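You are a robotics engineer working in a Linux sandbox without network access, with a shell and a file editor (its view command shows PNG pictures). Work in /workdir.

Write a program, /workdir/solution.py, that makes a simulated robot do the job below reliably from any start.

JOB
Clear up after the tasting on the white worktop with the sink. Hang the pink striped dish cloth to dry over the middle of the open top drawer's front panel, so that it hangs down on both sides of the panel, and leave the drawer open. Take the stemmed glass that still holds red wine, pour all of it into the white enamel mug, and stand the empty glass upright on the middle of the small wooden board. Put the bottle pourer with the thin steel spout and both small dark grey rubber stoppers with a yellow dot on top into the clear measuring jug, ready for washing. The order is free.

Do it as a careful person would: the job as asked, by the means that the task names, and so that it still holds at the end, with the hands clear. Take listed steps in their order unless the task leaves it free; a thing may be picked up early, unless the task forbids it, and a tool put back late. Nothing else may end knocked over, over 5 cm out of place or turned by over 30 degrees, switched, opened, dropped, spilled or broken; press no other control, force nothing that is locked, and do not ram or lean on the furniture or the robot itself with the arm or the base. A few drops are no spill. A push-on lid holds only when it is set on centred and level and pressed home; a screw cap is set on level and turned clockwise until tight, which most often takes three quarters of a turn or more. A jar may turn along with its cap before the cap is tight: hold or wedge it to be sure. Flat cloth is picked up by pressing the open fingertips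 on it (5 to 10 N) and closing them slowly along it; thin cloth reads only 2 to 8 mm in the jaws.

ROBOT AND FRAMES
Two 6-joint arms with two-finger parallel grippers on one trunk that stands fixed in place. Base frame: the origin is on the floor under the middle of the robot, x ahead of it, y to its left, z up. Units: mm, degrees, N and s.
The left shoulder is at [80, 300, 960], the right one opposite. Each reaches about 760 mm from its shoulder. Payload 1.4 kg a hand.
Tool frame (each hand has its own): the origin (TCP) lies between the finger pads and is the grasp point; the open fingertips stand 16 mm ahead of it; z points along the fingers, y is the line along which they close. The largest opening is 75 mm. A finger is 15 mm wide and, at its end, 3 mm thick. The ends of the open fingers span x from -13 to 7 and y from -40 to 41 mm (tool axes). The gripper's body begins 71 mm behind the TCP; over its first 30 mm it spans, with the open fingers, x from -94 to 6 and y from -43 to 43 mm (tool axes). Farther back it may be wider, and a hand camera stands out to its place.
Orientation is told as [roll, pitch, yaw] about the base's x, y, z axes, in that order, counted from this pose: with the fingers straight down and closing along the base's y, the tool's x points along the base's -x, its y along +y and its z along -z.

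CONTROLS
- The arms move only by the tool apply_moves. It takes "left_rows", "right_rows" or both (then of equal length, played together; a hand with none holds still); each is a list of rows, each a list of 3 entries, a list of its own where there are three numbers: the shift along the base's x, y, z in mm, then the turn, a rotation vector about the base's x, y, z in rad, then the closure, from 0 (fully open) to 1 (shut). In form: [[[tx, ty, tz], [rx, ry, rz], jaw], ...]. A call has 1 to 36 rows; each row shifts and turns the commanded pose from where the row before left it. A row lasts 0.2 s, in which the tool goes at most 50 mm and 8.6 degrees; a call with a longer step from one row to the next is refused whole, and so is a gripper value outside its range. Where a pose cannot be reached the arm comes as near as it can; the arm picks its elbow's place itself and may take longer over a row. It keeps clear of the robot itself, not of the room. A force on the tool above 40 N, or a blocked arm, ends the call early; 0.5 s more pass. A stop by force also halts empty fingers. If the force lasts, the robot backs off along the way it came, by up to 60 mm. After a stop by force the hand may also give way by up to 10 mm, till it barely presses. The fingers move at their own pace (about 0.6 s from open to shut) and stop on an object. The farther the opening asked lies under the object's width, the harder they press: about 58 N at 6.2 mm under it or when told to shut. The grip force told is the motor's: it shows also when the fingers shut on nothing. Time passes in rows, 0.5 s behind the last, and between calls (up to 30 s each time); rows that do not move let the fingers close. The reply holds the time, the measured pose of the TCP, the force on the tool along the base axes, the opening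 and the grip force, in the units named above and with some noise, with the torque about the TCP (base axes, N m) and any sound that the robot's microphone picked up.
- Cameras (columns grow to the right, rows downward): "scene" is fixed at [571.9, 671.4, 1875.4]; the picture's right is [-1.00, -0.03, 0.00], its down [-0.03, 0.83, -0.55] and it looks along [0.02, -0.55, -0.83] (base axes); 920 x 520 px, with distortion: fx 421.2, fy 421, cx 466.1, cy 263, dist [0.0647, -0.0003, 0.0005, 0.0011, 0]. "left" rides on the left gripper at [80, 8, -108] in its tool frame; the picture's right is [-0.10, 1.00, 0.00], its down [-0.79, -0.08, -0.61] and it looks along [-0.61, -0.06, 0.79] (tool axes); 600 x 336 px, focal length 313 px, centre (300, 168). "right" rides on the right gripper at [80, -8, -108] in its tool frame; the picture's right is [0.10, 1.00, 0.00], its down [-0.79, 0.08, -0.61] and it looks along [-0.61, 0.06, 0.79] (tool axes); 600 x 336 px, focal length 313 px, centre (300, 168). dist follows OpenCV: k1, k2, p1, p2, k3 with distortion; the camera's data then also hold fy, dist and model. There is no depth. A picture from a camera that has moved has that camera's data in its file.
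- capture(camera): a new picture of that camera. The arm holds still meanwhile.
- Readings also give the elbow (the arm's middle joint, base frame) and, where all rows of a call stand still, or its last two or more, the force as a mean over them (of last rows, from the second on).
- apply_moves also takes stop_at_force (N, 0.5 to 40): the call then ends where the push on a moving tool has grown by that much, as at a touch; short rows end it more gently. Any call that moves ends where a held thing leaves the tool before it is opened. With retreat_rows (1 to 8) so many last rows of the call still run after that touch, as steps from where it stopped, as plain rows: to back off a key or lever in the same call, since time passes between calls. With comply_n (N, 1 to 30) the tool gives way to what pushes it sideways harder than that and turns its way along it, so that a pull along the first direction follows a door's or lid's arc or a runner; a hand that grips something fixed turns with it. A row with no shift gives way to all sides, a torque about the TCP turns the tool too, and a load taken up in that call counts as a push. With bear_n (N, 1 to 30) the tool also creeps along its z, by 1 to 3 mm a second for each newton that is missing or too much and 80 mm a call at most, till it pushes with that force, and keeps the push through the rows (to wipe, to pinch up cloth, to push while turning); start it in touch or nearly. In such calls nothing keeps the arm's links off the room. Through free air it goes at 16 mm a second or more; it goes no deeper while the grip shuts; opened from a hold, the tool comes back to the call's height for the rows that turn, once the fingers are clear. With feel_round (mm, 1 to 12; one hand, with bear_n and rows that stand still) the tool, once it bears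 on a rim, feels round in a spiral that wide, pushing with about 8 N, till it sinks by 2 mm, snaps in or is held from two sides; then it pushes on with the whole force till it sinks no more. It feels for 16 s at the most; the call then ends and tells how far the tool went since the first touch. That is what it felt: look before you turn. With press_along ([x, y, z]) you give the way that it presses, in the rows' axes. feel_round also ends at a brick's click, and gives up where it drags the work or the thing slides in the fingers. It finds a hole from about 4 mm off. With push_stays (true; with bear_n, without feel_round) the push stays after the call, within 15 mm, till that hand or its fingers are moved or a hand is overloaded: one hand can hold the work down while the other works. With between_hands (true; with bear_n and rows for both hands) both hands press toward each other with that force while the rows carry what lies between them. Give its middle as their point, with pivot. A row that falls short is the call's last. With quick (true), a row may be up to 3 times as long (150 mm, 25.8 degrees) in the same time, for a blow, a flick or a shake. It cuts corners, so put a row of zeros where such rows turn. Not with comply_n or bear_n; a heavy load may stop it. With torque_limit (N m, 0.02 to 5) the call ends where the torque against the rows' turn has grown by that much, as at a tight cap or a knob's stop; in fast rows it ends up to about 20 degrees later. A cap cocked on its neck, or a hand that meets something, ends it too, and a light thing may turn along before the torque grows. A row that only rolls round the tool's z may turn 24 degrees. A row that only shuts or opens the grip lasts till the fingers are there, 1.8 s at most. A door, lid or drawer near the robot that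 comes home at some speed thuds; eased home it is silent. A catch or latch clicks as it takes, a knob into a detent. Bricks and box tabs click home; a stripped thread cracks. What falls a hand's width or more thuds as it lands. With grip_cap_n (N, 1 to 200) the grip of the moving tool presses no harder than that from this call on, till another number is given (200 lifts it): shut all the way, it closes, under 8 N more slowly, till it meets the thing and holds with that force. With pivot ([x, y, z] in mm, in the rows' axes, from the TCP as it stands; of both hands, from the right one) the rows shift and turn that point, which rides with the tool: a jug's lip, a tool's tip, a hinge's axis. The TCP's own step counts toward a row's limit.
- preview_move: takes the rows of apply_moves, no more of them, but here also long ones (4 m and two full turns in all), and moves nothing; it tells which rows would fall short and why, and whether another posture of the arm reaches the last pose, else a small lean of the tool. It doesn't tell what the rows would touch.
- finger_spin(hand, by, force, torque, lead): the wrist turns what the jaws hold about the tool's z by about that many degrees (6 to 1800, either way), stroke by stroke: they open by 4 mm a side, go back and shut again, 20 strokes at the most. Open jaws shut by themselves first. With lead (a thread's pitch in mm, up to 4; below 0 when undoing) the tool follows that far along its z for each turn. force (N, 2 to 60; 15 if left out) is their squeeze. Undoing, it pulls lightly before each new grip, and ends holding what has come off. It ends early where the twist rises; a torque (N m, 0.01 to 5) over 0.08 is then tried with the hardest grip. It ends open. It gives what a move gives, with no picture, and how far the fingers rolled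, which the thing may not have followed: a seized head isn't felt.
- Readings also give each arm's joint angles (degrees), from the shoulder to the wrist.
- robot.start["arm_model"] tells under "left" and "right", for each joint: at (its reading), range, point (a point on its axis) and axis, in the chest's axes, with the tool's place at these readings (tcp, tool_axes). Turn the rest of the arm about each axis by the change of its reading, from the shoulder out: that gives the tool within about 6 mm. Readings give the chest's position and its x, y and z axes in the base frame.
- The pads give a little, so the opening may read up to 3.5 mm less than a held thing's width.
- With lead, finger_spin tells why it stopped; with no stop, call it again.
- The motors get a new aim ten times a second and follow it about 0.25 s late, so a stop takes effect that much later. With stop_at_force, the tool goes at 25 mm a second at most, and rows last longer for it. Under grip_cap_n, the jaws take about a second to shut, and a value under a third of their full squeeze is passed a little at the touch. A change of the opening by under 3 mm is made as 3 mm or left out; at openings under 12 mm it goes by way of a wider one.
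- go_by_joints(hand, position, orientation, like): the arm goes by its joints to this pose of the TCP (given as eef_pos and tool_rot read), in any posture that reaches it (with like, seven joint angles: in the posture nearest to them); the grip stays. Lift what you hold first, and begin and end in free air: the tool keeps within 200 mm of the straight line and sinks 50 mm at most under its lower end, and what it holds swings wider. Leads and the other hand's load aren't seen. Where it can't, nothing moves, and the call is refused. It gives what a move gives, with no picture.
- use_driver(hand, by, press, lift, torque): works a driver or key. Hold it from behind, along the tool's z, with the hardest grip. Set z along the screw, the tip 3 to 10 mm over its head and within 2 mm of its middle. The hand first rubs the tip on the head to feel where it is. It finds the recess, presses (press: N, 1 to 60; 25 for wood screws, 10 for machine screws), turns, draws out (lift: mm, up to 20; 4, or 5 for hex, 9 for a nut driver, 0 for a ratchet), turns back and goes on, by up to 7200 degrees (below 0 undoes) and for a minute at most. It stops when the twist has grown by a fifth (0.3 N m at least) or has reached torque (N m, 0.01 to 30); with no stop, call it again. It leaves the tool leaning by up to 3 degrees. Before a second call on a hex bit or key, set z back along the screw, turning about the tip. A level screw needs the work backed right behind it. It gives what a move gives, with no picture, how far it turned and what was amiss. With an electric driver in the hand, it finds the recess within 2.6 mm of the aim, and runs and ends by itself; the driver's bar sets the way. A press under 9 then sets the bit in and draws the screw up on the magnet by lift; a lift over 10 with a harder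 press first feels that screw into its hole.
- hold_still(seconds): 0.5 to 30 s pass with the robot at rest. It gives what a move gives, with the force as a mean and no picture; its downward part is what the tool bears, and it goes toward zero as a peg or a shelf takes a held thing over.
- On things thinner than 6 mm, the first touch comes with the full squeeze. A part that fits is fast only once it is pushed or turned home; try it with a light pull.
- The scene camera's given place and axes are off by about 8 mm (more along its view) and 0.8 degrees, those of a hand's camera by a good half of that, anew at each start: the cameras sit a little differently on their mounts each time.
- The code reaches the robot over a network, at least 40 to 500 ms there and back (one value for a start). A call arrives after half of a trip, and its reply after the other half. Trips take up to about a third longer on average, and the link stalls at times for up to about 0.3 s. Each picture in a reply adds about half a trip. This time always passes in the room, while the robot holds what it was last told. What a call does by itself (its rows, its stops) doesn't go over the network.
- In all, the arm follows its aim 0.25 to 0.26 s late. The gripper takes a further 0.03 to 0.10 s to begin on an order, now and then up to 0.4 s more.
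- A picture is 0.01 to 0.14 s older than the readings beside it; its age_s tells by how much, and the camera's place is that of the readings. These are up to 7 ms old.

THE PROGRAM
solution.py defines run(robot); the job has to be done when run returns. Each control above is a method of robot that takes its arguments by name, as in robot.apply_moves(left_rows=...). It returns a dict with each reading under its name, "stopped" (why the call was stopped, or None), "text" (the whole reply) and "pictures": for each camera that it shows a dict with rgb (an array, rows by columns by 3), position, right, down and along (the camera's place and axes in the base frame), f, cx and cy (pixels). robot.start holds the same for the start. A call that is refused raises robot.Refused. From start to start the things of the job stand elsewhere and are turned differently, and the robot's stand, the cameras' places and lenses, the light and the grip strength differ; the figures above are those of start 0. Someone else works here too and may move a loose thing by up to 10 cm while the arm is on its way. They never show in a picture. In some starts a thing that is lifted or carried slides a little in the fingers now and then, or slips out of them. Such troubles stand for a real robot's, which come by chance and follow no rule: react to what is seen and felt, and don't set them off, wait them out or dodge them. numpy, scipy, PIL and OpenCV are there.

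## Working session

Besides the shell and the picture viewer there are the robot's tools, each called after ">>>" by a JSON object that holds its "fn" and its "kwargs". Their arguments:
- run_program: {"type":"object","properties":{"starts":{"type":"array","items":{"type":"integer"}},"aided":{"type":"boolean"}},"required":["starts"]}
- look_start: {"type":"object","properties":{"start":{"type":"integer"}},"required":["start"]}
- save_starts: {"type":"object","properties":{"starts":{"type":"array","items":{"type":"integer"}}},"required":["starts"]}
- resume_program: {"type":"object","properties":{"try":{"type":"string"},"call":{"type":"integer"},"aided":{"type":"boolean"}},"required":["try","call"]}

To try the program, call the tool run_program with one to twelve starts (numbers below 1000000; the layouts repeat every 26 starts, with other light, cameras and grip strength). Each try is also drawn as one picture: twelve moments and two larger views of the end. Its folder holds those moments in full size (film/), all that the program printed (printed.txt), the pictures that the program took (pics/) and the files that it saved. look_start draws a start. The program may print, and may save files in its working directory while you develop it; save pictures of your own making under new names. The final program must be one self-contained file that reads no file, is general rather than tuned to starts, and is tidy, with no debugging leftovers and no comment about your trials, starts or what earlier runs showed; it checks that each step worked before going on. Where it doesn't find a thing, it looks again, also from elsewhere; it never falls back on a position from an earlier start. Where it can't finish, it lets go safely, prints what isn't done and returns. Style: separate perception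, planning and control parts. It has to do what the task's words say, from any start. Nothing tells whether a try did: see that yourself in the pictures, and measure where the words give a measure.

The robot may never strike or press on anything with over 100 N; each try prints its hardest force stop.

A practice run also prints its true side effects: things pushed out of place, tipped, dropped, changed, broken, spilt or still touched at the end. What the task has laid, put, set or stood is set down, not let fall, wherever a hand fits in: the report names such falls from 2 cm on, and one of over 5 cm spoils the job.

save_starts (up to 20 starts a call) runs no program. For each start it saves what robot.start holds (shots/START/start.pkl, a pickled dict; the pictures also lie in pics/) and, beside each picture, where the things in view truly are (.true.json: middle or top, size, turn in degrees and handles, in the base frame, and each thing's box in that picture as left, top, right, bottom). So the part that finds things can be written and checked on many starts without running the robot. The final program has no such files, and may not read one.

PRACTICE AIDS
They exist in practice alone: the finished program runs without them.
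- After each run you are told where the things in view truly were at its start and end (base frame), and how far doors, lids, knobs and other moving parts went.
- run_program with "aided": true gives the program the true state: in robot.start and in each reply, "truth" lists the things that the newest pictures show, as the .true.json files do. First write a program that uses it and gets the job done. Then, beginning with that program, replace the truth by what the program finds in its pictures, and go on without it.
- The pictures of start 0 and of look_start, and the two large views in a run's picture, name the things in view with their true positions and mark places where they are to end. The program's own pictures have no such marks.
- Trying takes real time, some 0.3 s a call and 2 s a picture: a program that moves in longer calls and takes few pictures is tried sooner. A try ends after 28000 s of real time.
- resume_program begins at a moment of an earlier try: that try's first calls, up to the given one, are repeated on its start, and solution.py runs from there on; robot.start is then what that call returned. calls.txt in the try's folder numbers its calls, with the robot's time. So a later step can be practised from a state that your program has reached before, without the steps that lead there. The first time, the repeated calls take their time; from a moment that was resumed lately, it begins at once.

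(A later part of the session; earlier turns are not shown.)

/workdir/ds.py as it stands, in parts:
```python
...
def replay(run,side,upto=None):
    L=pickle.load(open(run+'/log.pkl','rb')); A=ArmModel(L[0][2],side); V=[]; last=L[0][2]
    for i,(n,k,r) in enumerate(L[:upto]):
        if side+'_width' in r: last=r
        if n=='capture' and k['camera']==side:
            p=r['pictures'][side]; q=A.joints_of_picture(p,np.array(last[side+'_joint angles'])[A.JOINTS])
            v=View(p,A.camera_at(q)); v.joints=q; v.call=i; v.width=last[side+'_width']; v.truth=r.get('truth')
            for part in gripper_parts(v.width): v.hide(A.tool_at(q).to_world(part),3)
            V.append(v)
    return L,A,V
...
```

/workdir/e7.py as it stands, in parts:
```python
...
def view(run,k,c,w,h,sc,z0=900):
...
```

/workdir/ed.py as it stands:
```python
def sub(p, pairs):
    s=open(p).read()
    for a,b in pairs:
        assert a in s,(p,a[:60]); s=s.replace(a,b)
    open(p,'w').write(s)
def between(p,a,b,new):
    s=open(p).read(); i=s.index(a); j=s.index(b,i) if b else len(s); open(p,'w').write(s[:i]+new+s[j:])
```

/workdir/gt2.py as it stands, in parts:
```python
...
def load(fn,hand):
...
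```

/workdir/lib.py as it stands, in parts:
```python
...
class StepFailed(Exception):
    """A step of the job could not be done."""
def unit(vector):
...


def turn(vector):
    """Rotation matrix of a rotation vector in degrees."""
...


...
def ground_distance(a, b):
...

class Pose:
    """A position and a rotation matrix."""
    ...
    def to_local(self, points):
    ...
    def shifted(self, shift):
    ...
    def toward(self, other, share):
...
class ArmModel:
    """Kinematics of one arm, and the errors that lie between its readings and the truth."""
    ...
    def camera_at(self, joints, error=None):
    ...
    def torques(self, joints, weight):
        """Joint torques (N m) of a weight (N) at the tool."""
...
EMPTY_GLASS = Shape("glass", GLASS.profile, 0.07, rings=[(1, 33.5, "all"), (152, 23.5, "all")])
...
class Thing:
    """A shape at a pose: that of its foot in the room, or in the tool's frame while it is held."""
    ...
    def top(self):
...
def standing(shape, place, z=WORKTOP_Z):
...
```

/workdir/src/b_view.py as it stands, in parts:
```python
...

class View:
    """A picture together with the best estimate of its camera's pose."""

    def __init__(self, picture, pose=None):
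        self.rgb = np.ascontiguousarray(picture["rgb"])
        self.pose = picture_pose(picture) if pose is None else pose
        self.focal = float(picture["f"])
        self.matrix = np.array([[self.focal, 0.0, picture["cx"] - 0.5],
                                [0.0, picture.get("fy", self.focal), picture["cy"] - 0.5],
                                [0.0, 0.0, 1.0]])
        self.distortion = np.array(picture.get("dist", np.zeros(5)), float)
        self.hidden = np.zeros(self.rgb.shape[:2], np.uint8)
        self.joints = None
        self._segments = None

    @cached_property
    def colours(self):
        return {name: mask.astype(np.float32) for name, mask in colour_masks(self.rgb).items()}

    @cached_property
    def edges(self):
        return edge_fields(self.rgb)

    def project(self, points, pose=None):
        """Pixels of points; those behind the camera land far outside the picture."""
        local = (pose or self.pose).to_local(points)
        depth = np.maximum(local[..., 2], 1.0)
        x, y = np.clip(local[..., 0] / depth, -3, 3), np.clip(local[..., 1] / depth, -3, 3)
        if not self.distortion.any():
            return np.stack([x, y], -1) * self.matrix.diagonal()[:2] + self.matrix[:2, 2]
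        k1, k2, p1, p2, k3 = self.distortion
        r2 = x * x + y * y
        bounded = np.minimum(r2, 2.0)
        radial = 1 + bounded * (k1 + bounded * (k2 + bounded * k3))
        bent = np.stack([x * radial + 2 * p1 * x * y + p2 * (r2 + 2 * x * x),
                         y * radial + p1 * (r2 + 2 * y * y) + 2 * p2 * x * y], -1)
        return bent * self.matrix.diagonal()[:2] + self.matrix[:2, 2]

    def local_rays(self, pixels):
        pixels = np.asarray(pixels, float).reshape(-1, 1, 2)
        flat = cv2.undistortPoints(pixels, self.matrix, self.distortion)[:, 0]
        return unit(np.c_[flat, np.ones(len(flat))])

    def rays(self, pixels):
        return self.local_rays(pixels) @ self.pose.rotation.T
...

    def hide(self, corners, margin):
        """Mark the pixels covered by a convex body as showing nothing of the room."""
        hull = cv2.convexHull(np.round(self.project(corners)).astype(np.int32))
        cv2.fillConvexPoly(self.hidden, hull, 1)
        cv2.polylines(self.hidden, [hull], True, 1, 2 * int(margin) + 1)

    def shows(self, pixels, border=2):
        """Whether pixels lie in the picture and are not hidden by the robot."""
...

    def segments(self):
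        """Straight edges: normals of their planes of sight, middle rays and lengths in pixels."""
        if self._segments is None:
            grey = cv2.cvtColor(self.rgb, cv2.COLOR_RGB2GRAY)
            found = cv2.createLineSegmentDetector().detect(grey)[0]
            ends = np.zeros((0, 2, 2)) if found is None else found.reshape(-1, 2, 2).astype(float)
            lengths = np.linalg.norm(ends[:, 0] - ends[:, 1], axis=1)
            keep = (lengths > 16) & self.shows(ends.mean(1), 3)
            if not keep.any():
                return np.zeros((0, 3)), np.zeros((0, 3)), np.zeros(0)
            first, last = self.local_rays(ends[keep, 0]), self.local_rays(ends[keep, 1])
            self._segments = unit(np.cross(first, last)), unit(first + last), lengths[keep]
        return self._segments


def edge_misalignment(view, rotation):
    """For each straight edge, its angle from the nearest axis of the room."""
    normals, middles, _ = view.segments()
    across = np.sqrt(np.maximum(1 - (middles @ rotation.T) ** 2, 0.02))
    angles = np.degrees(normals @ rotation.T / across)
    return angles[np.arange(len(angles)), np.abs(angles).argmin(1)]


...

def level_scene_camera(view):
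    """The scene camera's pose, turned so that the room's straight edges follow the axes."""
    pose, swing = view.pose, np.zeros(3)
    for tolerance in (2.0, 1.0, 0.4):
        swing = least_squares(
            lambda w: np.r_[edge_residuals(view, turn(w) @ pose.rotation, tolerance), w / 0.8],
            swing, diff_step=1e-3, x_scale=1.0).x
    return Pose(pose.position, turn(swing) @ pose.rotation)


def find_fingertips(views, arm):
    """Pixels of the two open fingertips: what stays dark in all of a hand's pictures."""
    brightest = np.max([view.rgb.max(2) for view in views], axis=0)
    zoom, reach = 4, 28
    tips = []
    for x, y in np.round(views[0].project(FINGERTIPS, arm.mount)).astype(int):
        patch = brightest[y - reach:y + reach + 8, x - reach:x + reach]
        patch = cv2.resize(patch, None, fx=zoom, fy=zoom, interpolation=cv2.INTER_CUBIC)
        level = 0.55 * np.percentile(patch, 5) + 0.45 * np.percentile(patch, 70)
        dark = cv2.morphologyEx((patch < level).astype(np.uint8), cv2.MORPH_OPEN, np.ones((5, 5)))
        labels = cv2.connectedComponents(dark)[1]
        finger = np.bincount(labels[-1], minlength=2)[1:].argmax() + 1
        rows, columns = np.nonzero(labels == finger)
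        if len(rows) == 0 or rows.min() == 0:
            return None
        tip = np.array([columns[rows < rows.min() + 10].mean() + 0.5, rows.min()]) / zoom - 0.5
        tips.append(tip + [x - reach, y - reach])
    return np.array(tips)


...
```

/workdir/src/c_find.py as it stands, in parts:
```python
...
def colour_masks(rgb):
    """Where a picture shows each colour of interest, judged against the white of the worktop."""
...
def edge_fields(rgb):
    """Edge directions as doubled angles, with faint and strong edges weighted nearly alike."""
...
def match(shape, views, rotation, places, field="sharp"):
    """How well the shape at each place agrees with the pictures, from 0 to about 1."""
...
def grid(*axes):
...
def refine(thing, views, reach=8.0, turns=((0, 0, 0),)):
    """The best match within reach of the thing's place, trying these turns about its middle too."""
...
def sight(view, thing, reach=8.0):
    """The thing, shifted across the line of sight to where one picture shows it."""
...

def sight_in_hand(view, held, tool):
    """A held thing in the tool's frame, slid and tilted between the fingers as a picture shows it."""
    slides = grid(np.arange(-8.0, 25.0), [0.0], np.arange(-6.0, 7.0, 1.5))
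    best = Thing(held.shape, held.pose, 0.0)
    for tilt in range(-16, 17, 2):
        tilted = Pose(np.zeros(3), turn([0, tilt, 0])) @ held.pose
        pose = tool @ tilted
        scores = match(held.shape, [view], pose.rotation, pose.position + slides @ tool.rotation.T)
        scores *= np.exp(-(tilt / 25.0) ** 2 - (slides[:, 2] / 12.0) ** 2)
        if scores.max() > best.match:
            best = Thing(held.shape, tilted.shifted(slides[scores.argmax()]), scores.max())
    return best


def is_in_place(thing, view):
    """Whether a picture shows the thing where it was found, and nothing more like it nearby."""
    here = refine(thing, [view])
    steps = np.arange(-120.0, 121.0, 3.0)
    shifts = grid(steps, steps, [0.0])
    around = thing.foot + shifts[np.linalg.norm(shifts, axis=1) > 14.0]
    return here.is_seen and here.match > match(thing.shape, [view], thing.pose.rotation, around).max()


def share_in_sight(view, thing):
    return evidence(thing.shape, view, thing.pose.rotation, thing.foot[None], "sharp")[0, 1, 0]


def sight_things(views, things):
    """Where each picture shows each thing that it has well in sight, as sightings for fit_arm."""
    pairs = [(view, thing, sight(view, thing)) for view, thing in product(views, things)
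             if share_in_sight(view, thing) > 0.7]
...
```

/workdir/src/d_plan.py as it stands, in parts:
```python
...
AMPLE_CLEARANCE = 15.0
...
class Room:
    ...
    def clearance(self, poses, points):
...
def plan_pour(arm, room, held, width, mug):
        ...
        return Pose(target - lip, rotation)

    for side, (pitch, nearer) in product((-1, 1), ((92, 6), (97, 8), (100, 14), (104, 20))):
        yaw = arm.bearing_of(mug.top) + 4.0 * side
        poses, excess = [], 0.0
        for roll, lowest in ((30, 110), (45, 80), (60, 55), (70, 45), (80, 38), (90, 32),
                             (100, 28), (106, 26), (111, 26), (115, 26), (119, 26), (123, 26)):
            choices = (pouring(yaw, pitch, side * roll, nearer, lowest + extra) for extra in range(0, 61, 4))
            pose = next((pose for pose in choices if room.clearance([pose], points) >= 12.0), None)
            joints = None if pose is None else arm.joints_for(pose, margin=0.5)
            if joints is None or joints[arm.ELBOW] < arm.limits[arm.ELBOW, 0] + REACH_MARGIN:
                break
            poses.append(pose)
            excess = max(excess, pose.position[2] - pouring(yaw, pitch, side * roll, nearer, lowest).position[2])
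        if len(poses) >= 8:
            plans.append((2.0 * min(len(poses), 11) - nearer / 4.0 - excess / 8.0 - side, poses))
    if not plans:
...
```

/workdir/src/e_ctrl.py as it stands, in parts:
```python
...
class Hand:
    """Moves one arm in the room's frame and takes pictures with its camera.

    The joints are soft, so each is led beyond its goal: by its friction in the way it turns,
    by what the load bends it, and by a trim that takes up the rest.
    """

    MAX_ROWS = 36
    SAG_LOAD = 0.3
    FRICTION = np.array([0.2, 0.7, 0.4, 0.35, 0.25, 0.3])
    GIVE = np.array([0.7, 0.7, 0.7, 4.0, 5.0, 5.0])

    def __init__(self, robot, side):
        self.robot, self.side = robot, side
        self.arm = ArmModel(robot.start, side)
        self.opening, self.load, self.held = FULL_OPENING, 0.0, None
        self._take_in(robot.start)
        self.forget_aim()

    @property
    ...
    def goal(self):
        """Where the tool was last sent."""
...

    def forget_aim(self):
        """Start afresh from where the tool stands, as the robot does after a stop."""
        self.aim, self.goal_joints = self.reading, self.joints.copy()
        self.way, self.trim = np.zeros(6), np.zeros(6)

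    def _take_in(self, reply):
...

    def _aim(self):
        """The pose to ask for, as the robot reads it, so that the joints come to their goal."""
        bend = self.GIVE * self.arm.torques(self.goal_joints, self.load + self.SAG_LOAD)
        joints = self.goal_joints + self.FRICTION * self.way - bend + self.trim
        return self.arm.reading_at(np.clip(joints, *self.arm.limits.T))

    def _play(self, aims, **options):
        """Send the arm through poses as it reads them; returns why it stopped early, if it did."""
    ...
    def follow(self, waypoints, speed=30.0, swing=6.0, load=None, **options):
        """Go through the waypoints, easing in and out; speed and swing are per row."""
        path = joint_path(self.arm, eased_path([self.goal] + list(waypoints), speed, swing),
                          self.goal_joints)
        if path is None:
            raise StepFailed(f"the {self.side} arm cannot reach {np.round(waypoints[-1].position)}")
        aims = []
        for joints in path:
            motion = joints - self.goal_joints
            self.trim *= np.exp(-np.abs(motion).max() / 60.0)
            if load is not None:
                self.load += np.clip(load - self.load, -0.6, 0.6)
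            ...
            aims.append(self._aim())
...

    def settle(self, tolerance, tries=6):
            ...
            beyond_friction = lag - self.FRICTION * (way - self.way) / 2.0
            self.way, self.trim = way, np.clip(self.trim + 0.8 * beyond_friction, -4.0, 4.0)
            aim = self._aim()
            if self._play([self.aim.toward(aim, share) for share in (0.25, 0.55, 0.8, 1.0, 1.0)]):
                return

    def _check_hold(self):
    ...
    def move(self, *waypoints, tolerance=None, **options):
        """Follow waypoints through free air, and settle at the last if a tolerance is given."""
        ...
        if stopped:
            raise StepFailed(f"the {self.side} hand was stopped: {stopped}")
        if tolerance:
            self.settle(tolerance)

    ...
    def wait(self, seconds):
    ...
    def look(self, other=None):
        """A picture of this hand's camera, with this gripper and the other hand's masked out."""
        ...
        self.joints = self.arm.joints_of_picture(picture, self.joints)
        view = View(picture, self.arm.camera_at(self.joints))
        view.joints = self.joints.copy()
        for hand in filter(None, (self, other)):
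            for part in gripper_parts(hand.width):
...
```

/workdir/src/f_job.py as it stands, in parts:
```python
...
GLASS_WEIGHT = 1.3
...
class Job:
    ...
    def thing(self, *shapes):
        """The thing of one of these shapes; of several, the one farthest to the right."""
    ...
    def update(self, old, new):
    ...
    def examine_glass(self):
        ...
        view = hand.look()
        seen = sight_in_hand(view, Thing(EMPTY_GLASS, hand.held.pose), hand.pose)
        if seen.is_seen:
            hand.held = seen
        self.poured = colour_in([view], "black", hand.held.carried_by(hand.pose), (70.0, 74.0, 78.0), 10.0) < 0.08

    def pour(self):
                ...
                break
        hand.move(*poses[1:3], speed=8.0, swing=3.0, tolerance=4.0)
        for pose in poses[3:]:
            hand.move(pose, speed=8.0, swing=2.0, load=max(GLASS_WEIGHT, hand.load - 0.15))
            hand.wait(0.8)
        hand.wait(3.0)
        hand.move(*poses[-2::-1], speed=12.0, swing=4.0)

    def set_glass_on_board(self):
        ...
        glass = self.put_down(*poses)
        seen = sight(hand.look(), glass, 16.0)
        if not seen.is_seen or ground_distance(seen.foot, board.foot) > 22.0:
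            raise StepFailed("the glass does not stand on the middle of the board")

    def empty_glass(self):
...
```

View /workdir/start0/pics/000_scene.png

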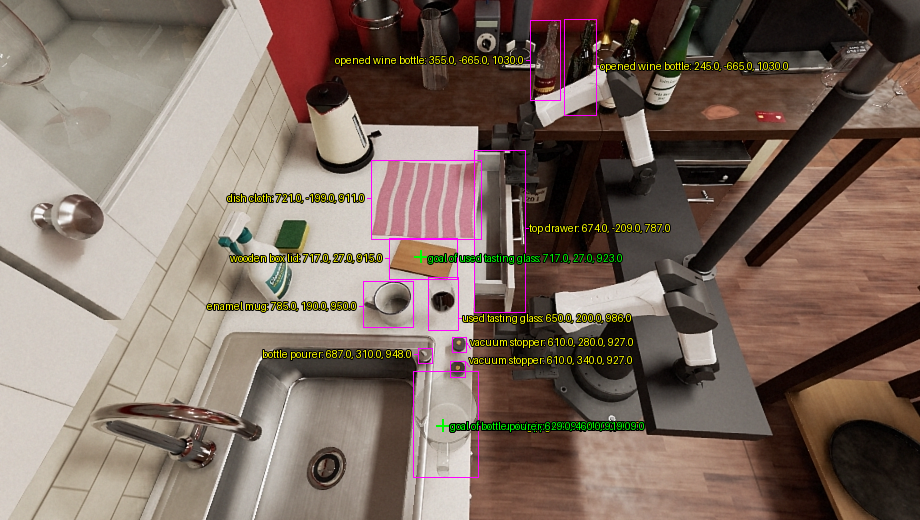

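```bash
cd /workdir && ls runs/013_start202 runs/013_start202/film && cat runs/013_start202/detail.txt | head -80 && cat mont.py e20.py e21.py e22.py
```

```text
runs/013_start202:
calls.txt
detail.txt
film
film.png
log.pkl
pics
printed.txt
solution.py

runs/013_start202/film:
00_0s.png
01_20s.png
02_61s.png
03_79s.png
04_101s.png
05_120s.png
06_154s.png
07_187s.png
08_230s.png
09_271s.png
10_338s.png
11_385s.png
 #27 get_bearings 577.0 [ 474.3 -208.   878. ] glass[649. 198. 910.]0.15 mug[766. 188. 910.]0.13 board[727.  37. 910.]0.38 stopper[611. 337. 910.]0.39 stopper[610. 278. 910.]0.39 pourer[687. 308. 910.]0.28 jug[628. 456. 910.]0.21
 #40 set_opening 2.2 err [-0.3 -1.7  1.3]
 #45 set_opening 60.2 err [ 1.1 -0.4 -0.8]
 #48 hanging_cloth (198.0, -14.0)
 #51 sight glass [ 1.3  0.2 -4.4] 0.19
 #53 sight glass [ 1.7  1.2 -3.6] 0.20
 #55 set_opening 63.0 err [-0.2 -0.1  1.3]
 #57 sight_in_hand 0.19 [1.  0.  1.5] 0
 #60 sight_in_hand 0.18 [-3.9  0.   0.7] 2
 #61 is_in_place mug True
 #69 move err [ 0.8 -0.8 -9.2] at [ 755.  135. 1070.] e58
 #71 move err [ 1.2 -0.4 -9.6] at [ 755.  139. 1077.] e58
 #77 move err [ 0.5 -0.  -8.4] at [ 756.  148. 1094.] e58
 #80 move err [  0.4   1.8 -11.5] at [ 759.  135. 1068.] e47
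 #83 sight_in_hand 0.21 [4.7 0.  1.4] -4
 #84 is_in_place board True
 #86 sight_in_hand 0.20 [0. 0. 0.] 0
 #87 is_in_place board True
 #91 set_opening 74.9 err [-0.9 -0.4 -3. ]
 #93 sight glass [-0.7 -1.1  1. ] 0.21
 #101 survey glass[727.  37. 920.]1.00 jug[628. 455. 910.]0.22 mug[766. 186. 910.]0.15 board[727.  37. 910.]0.42 stopper[611. 278. 910.]0.42 stopper[611. 337. 910.]0.42 pourer[687. 308. 910.]0.33
 #103 sight stopper [-0.4  3.4  0.2] 0.34
 #105 set_opening 23.0 err [3.1 0.4 2.6]
 #108 is_in_place jug True
 #114 set_opening 41.0 err [-0.2 -0.9 -3.2]
 #124 survey glass[727.  37. 920.]1.00 jug[629. 455. 910.]0.20 mug[765. 187. 910.]0.16 board[727.  37. 910.]0.42 stopper[611. 338. 910.]0.41 pourer[688. 308. 910.]0.32
 #128 sight pourer [0.3 1.1 1.2] 0.30
 #130 set_opening 31.0 err [ 0.8 -1.  -2.7]
 #131 move err [ -1.7  -0.1 -12.1] at [673. 309. 965.] e39
 #133 is_in_place jug True
 #141 set_opening 41.0 err [-1.4 -0.6  0. ]
 #152 survey glass[727.  37. 920.]1.00 jug[629. 456. 910.]0.20 mug[767. 187. 910.]0.14 board[727.  36. 910.]0.42 stopper[611. 337. 910.]0.42
 #154 sight stopper [-1.8  3.1 -1.4] 0.35
 #156 set_opening 23.4 err [1.9 0.1 3.1]
 #158 move err [-1.4  1.2  7.3] at [ 514.  429. 1081.] e48
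 #159 is_in_place jug True
 #164 set_opening 41.0 err [-0.8 -1.2 -3.2]
 #175 survey glass[727.  37. 920.]1.00 jug[630. 457. 910.]0.18 mug[767. 187. 910.]0.17 board[727.  36. 910.]0.42
import sys,cv2,numpy as np
def mont(ims,cols,scale=1.0):
    h=max(i.shape[0] for i in ims); w=max(i.shape[1] for i in ims)
    rows=(len(ims)+cols-1)//cols
    o=np.zeros((rows*h,cols*w,3),np.uint8)
    for k,i in enumerate(ims):
        o[(k//cols)*h:(k//cols)*h+i.shape[0],(k%cols)*w:(k%cols)*w+i.shape[1]]=i
    if scale!=1: o=cv2.resize(o,None,fx=scale,fy=scale,interpolation=cv2.INTER_AREA if scale<1 else cv2.INTER_CUBIC)
    return o
if __name__=='__main__':
    out=sys.argv[1]; cols=int(sys.argv[2]); sc=float(sys.argv[3])
    ims=[]
    for f in sys.argv[4:]:
        i=cv2.imread(f); cv2.putText(i,f[-28:],(3,12),0,0.4,(0,255,0),1); ims.append(i)
    cv2.imwrite(out,mont(ims,cols,sc))
from lagq import *
L,A,O=aims('runs/013_start205','left'); o=[o for o in O if o['i']==57][0]
print('58 rows',np.array([r[0]+list(np.degrees(r[1])) for r in L[58][1]['left_rows']]))
aim=o['aim']
for row in L[58][1]['left_rows']: aim=Pose(aim.position+row[0],turn(np.degrees(row[1]))@aim.rotation)
print('at stop',aim.position-o['rd'].position,np.linalg.norm(aim.position-o['rd'].position),np.linalg.norm(turn_vector(aim.rotation@o['rd'].rotation.T)),A.joints_of(aim,o['q'])-o['q'])
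R=[]
for run in sorted(glob.glob('runs/01[123]_*')+glob.glob('runs/00[3-9]_*')):
    for side in('left','right'):
        try: L,A,O=aims(run,side)
        except Exception as e: continue
        for o in O:
            R.append((np.linalg.norm(o['aim'].position-o['rd'].position),np.linalg.norm(turn_vector(o['aim'].rotation@o['rd'].rotation.T)),run[5:],side,o['i'],len(o['path']),(o['qa']-o['q']).round(1)))
for r in sorted(R,key=lambda r:-r[0])[:14]: print('%.1f %.1f'%r[:2],*r[2:])
print()
for r in sorted(R,key=lambda r:-r[1])[:5]: print('%.1f %.1f'%r[:2],*r[2:])
from ds import *
def scan(view,held,tool):
    xs=np.arange(-8.,25.); out=[]
    slides=grid(xs,[-1.,0,1.],[-2.,0,2.])
    for tilt in range(-16,17,2):
        t=Pose(np.zeros(3),turn([0,tilt,0]))@held.pose; p=tool@t
        out.append(match(EMPTY_GLASS,[view],p.rotation,p.position+slides@tool.rotation.T).reshape(len(xs),-1).max(1))
    return np.array(out),xs
for run in sorted(glob.glob('runs/01[23]_*')):
    L,A,V=live(run,'left'); s=run[5:]; H=None
    for v in V:
        if 56<v.width<68:
            t=[t for t in v.truth if 'glass' in t['name']][0]
            if H is None:
                c=np.array(t['centre']); c0=v.tool.to_local(c)
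                H=sight(v,Thing(EMPTY_GLASS,Pose(c-76*UP,np.eye(3)))).seen_from(v.tool)
            S,xs=scan(v,H,v.tool); i,j=np.unravel_index(S.argmax(),S.shape)
            s+=' | true %+.0f best %.2f dx%+.0f t%+d ratio %.2f'%((v.tool.to_local(t['centre'])-c0)[0],S.max(),xs[j],2*i-16,S.max()/S[7:10,6:11].max())
    print(s)
    if run.endswith('013_start206'): print((S[::2,::2]*100).round().astype(int))
from ds import *
for run in sorted(glob.glob('runs/01[23]_*')):
    L,A,V=live(run,'left'); _,B,W=live(run,'right')
    held=[v for v in V if 56<v.width<68]; after=[v for v in V if v.call>held[-1].call][0]
    tr=np.array([t for t in after.truth if 'glass' in t['name']][0]['centre']); g=standing(EMPTY_GLASS,tr,920); s=run[5:]
    ws=[w for w in W if w.call==after.call+1]
    for w in ws:
        for part in gripper_parts(75): w.hide(after.tool.to_world(part),3)
    nxt=[v for v in V if v.call>after.call][:7]
    for name,vs in (('left',[after]),('both',[after]+ws),('right',ws)):
        if not vs: continue
        P=g.foot+grid(np.arange(-45,46,1.5),np.arange(-45,46,1.5),[0.]); sc=match(EMPTY_GLASS,vs,np.eye(3),P); b=P[sc.argmax()]
        s+=' | %s %s %.2f far %.2f'%(name,(b-g.foot)[:2],sc.max(),sc[np.linalg.norm(P-b,axis=1)>15].max())
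    print(s)
```

```bash
cd /workdir && cp -r src src_bak_013 && cat > p1.py <<'EOF'
from ed import *
sub('src/e_ctrl.py',[
('''    MAX_ROWS = 36
''','''    MAX_ROWS = 36
    MAX_LEAD = 42.0
'''),
('''        self._take_in(robot.start)
        self.forget_aim()
''','''        self._take_in(robot.start)
        self._start_afresh(doubt=0.0)
'''),
('''    def forget_aim(self):
        """Start afresh from where the tool stands, as the robot does after a stop."""
        self.aim, self.goal_joints = self.reading, self.joints.copy()
        self.way, self.trim = np.zeros(6), np.zeros(6)
''','''    def _start_afresh(self, doubt):
        """Go on from where the tool stands, as the robot does after a stop."""
        self.goal_joints, self.trim, self.doubt = self.joints.copy(), np.zeros(6), doubt
        self.way = np.clip(self._bend() / self.FRICTION, -1.0, 1.0)
        self.aim = self._aim()

    def _average_out_drift(self):
        """After a stop the robot's command is known only roughly; free moves show the rest."""
        if np.abs(self.trim).max() < 0.4:
            self.aim = self.aim.shifted(self.doubt * (self.pose.position - self.goal.position))
            self.doubt /= 1.0 + self.doubt
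'''),
('''    def _aim(self):
        """The pose to ask for, as the robot reads it, so that the joints come to their goal."""
        bend = self.GIVE * self.arm.torques(self.goal_joints, self.load + self.SAG_LOAD)
        joints = self.goal_joints + self.FRICTION * self.way - bend + self.trim
''','''    def _bend(self):
        return self.GIVE * self.arm.torques(self.goal_joints, self.load + self.SAG_LOAD)

    def _aim(self):
        """The pose to ask for, as the robot reads it, so that the joints come to their goal."""
        joints = self.goal_joints + self.FRICTION * self.way - self._bend() + self.trim
'''),
('''                self.forget_aim()
''','''                self._start_afresh(doubt=0.7)
'''),
('np.exp(-np.abs(motion).max() / 60.0)','np.exp(-np.abs(motion[:-1]).max() / 60.0)'),
('''            self.way, self.trim = way, np.clip(self.trim + 0.8 * beyond_friction, -4.0, 4.0)
            aim = self._aim()
            if self._play([self.aim.toward(aim, share) for share in (0.25, 0.55, 0.8, 1.0, 1.0)]):
                return
''','''            way_before, trim_before = self.way, self.trim
            for share in (1.0, 0.5, 0.25, 0.0):
                self.way = way_before + share * (way - way_before)
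                self.trim = np.clip(trim_before + share * 0.8 * beyond_friction, -4.0, 4.0)
                aim = self._aim()
                if np.linalg.norm(aim.position - self.reading.position) < self.MAX_LEAD:
                    break
            if self._play([self.aim.toward(aim, share) for share in (0.25, 0.55, 0.8, 1.0, 1.0)]):
                return
'''),
('''            raise StepFailed(f"the {self.side} hand was stopped: {stopped}")
''','''            raise StepFailed(f"the {self.side} hand was stopped: {stopped}")
        self._average_out_drift()
'''),
])
between('src/c_find.py','def sight_in_hand','def share_in_sight','''def sight_in_hand(view, held, tool):
    """A held thing in the tool's frame, slid or tilted between the fingers if a picture clearly shows so."""
    slides, tilts = np.arange(-8.0, 25.0), np.arange(-16.0, 17.0, 2.0)
    shifts = grid(slides, [-1.0, 0.0, 1.0], [-2.0, 0.0, 2.0]) @ tool.rotation.T
    poses = [Pose(np.zeros(3), turn([0, tilt, 0])) @ held.pose for tilt in tilts]
    scores = np.array([match(held.shape, [view], (tool @ pose).rotation, (tool @ pose).position + shifts)
                       for pose in poses]).reshape(len(tilts), len(slides), -1).max(2)
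    unmoved = scores[np.abs(tilts) <= 2.0][:, np.abs(slides) <= 2.0].max()
    if scores.max() < max(1.4 * unmoved, held.shape.least_match):
        return held
    tilt, slide = np.unravel_index(scores.argmax(), scores.shape)
    return Thing(held.shape, poses[tilt].shifted([slides[slide], 0.0, 0.0]))


def search_round(thing, views, reach, step, least=0.0):
    """The best match on the thing's level, between least and reach from its place."""
    steps = np.arange(-reach, reach + step / 2, step)
    shifts = grid(steps, steps, [0.0])
    places = thing.foot + shifts[np.linalg.norm(shifts, axis=1) >= least]
    scores = match(thing.shape, views, thing.pose.rotation, places)
    return Thing(thing.shape, Pose(places[scores.argmax()], thing.pose.rotation), scores.max())


def is_in_place(thing, view):
    """Whether a picture shows the thing where it was found, and nothing more like it nearby."""
    here = refine(thing, [view])
    return here.is_seen and here.match > search_round(thing, [view], 120.0, 3.0, 14.0).match


''')
sub('src/d_plan.py',[('room.clearance([pose], points) >= 12.0','room.clearance([pose], points) >= AMPLE_CLEARANCE')])
sub('src/f_job.py',[
('''        seen = sight_in_hand(view, Thing(EMPTY_GLASS, hand.held.pose), hand.pose)
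        if seen.is_seen:
            hand.held = seen
''','''        hand.held = sight_in_hand(view, Thing(EMPTY_GLASS, hand.held.pose), hand.pose)
'''),
('''        hand.move(*poses[1:3], speed=8.0, swing=3.0, tolerance=4.0)
        for pose in poses[3:]:
            hand.move(pose, speed=8.0, swing=2.0, load=max(GLASS_WEIGHT, hand.load - 0.15))
            hand.wait(0.8)
        hand.wait(3.0)
        hand.move(*poses[-2::-1], speed=12.0, swing=4.0)
''','''        way_back = poses[2::-1]
        try:
            hand.move(*poses[1:3], speed=8.0, swing=3.0, tolerance=4.0)
            for pose in poses[3:]:
                hand.move(pose, speed=8.0, swing=2.0, load=max(GLASS_WEIGHT, hand.load - 0.15))
                hand.wait(0.8)
                way_back.insert(0, pose)
            hand.wait(3.0)
        finally:
            hand.move(*way_back, speed=12.0, swing=4.0)
'''),
('''        seen = sight(hand.look(), glass, 16.0)
        if not seen.is_seen or ground_distance(seen.foot, board.foot) > 22.0:
            raise StepFailed("the glass does not stand on the middle of the board")
''','''        seen = search_round(standing(EMPTY_GLASS, glass.foot, board.top[2]),
                            [hand.look(self.right), self.right.look(hand)], 45.0, 1.5)
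        if not seen.is_seen:
            raise StepFailed("the glass is not seen standing on the board")
        self.update(glass, seen)
        if ground_distance(seen.foot, board.foot) > ground_distance(glass.foot, board.foot) + 15.0:
            raise StepFailed("the glass does not stand on the middle of the board")
'''),
])
# unused camera code
between('src/b_view.py','class View:','    def hide(','''class View:
    """A picture of a hand's camera, with the arm's joint angles and the camera's true pose."""

    def __init__(self, picture, joints, pose):
        self.rgb, self.joints, self.pose = np.ascontiguousarray(picture["rgb"]), joints, pose
        self.focal = float(picture["f"])
        self.centre = np.array([picture["cx"], picture["cy"]]) - 0.5
        self.hidden = np.zeros(self.rgb.shape[:2], np.uint8)

    @cached_property
    def colours(self):
        return {name: mask.astype(np.float32) for name, mask in colour_masks(self.rgb).items()}

    @cached_property
    def edges(self):
        return edge_fields(self.rgb)

    @cached_property
    def segments(self):
        """Straight edges: normals of their planes of sight, middle rays and lengths in pixels."""
        found = cv2.createLineSegmentDetector().detect(cv2.cvtColor(self.rgb, cv2.COLOR_RGB2GRAY))[0]
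        ends = np.zeros((0, 2, 2)) if found is None else found.reshape(-1, 2, 2).astype(float)
        lengths = np.linalg.norm(ends[:, 0] - ends[:, 1], axis=1)
        keep = (lengths > 16) & self.shows(ends.mean(1), 3)
        first, last = self.rays(ends[keep, 0]), self.rays(ends[keep, 1])
        return unit(np.cross(first, last)), unit(first + last), lengths[keep]

    def project(self, points, pose=None):
        """Pixels of points; those behind the camera land far outside the picture."""
        local = (pose or self.pose).to_local(points)
        return np.clip(local[..., :2] / np.maximum(local[..., 2:], 1.0), -3, 3) * self.focal + self.centre

    def rays(self, pixels):
        """Directions of sight of pixels, in the camera's axes."""
        return unit(np.c_[(pixels - self.centre) / self.focal, np.ones(len(pixels))])

''')
between('src/b_view.py','''
    def segments(self):
        """Straight edges: normals of their planes of sight, middle rays and lengths in pixels."""
        if self._segments is None:''','def edge_misalignment','\n\n')
between('src/b_view.py','def level_scene_camera','def find_fingertips','')
sub('src/b_view.py',[('view.segments()','view.segments')])
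sub('src/e_ctrl.py',[('''        view = View(picture, self.arm.camera_at(self.joints))
        view.joints = self.joints.copy()
''','''        view = View(picture, self.joints.copy(), self.arm.camera_at(self.joints))
''')])
sub('ds.py',[('v=View(p,A.camera_at(q)); v.joints=q;','v=View(p,q,A.camera_at(q));')])
EOF
python3 p1.py && ./build.sh src/dev_log.py x5.py && sed -n 25,95p src/b_view.py && python3 - <<'EOF'
import pickle,glob
for f in sorted(glob.glob('/workdir/shots/*/start.pkl'))[:26]:
    s=pickle.load(open(f,'rb'))
    print({k:v for k,v in s['pictures']['left'].items() if k not in('rgb','position','right','down','along')},end=' ') if f.endswith('1/start.pkl') else None
EOF
```

```text
        parts.append(finger_corners(opening, side))
        parts.append(np.vstack([box_corners((-94, 6), (inner, inner + side * 25), (-68, -56)),
                                box_corners((-52,), (inner, inner + side * 16), (-42,))]))
    return parts


class View:
    """A picture of a hand's camera, with the arm's joint angles and the camera's true pose."""

    def __init__(self, picture, joints, pose):
        self.rgb, self.joints, self.pose = np.ascontiguousarray(picture["rgb"]), joints, pose
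        self.focal = float(picture["f"])
        self.centre = np.array([picture["cx"], picture["cy"]]) - 0.5
        self.hidden = np.zeros(self.rgb.shape[:2], np.uint8)

    @cached_property
    def colours(self):
        return {name: mask.astype(np.float32) for name, mask in colour_masks(self.rgb).items()}

    @cached_property
    def edges(self):
        return edge_fields(self.rgb)

    @cached_property
    def segments(self):
        """Straight edges: normals of their planes of sight, middle rays and lengths in pixels."""
        found = cv2.createLineSegmentDetector().detect(cv2.cvtColor(self.rgb, cv2.COLOR_RGB2GRAY))[0]
        ends = np.zeros((0, 2, 2)) if found is None else found.reshape(-1, 2, 2).astype(float)
        lengths = np.linalg.norm(ends[:, 0] - ends[:, 1], axis=1)
        keep = (lengths > 16) & self.shows(ends.mean(1), 3)
        first, last = self.rays(ends[keep, 0]), self.rays(ends[keep, 1])
        return unit(np.cross(first, last)), unit(first + last), lengths[keep]

    def project(self, points, pose=None):
        """Pixels of points; those behind the camera land far outside the picture."""
        local = (pose or self.pose).to_local(points)
        return np.clip(local[..., :2] / np.maximum(local[..., 2:], 1.0), -3, 3) * self.focal + self.centre

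    def rays(self, pixels):
        """Directions of sight of pixels, in the camera's axes."""
        return unit(np.c_[(pixels - self.centre) / self.focal, np.ones(len(pixels))])

    def hide(self, corners, margin):
        """Mark the pixels covered by a convex body as showing nothing of the room."""
        hull = cv2.convexHull(np.round(self.project(corners)).astype(np.int32))
        cv2.fillConvexPoly(self.hidden, hull, 1)
        cv2.polylines(self.hidden, [hull], True, 1, 2 * int(margin) + 1)

    def shows(self, pixels, border=2):
        """Whether pixels lie in the picture and are not hidden by the robot."""
        height, width = self.hidden.shape
        x, y = pixels[..., 0], pixels[..., 1]
        inside = (x >= border) & (x <= width - 1 - border) & (y >= border) & (y <= height - 1 - border)
        rows, columns = np.clip(y + 0.5, 0, height - 1), np.clip(x + 0.5, 0, width - 1)
        return inside & (self.hidden[rows.astype(int), columns.astype(int)] == 0)


def edge_misalignment(view, rotation):
    """For each straight edge, its angle from the nearest axis of the room."""
    normals, middles, _ = view.segments
    across = np.sqrt(np.maximum(1 - (middles @ rotation.T) ** 2, 0.02))
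    angles = np.degrees(normals @ rotation.T / across)
    return angles[np.arange(len(angles)), np.abs(angles).argmin(1)]


def edge_residuals(view, rotation, tolerance):
    """Misalignments in units of their spread, bounded so that stray edges do not pull."""
    lengths = view.segments[2]
    scaled = edge_misalignment(view, rotation) / np.hypot(tolerance, 20.0 / lengths)
    return np.sqrt(np.minimum(lengths, 150.0) / 60.0) * scaled / np.sqrt(1 + scaled ** 2 / 2)

{'f': 313.4, 'cx': 300.0, 'cy': 168.0, 'age_s': 0.039} {'f': 313.4, 'cx': 300.0, 'cy': 168.0, 'age_s': 0.028} {'f': 313.4, 'cx': 300.0, 'cy': 168.0, 'age_s': 0.02} 
```

```bash
cd /workdir && python3 - <<'EOF'
import pickle,glob
from lib import *
np.set_printoptions(precision=1,suppress=True,linewidth=190)
S=[pickle.load(open(f,'rb')) for f in sorted(glob.glob('shots/*/start.pkl'))]+[pickle.load(open(f,'rb'))[0][2] for f in sorted(glob.glob('runs/01[0-3]*/log.pkl'))]
print(len(S),{(side,tuple(sorted(s['pictures'][side])),s['pictures'][side]['f'],s['pictures'][side]['rgb'].shape) for s in S for side in('left','right')})
B=np.array([[ArmModel(s,side).reading_bias for side in('left','right')] for s in S]); print(B.min(0),B.max(0))
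print(np.ptp([s['chest position'] for s in S],axis=0), np.ptp([s['left_eef_pos'] for s in S],axis=0))
EOF
```

```text
48 {('left', ('age_s', 'along', 'cx', 'cy', 'down', 'f', 'position', 'rgb', 'right'), 313.4, (336, 600, 3)), ('right', ('age_s', 'along', 'cx', 'cy', 'down', 'f', 'position', 'rgb', 'right'), 313.4, (336, 600, 3))}
[[-0.9 -1.3 -4.2]
 [-0.8 -1.3 -0.2]] [[ 3.9  1.3 -0.2]
 [ 1.7  1.6  0.5]]
[0.5 0.4 0.4] [8.1 6.8 8.6]
```

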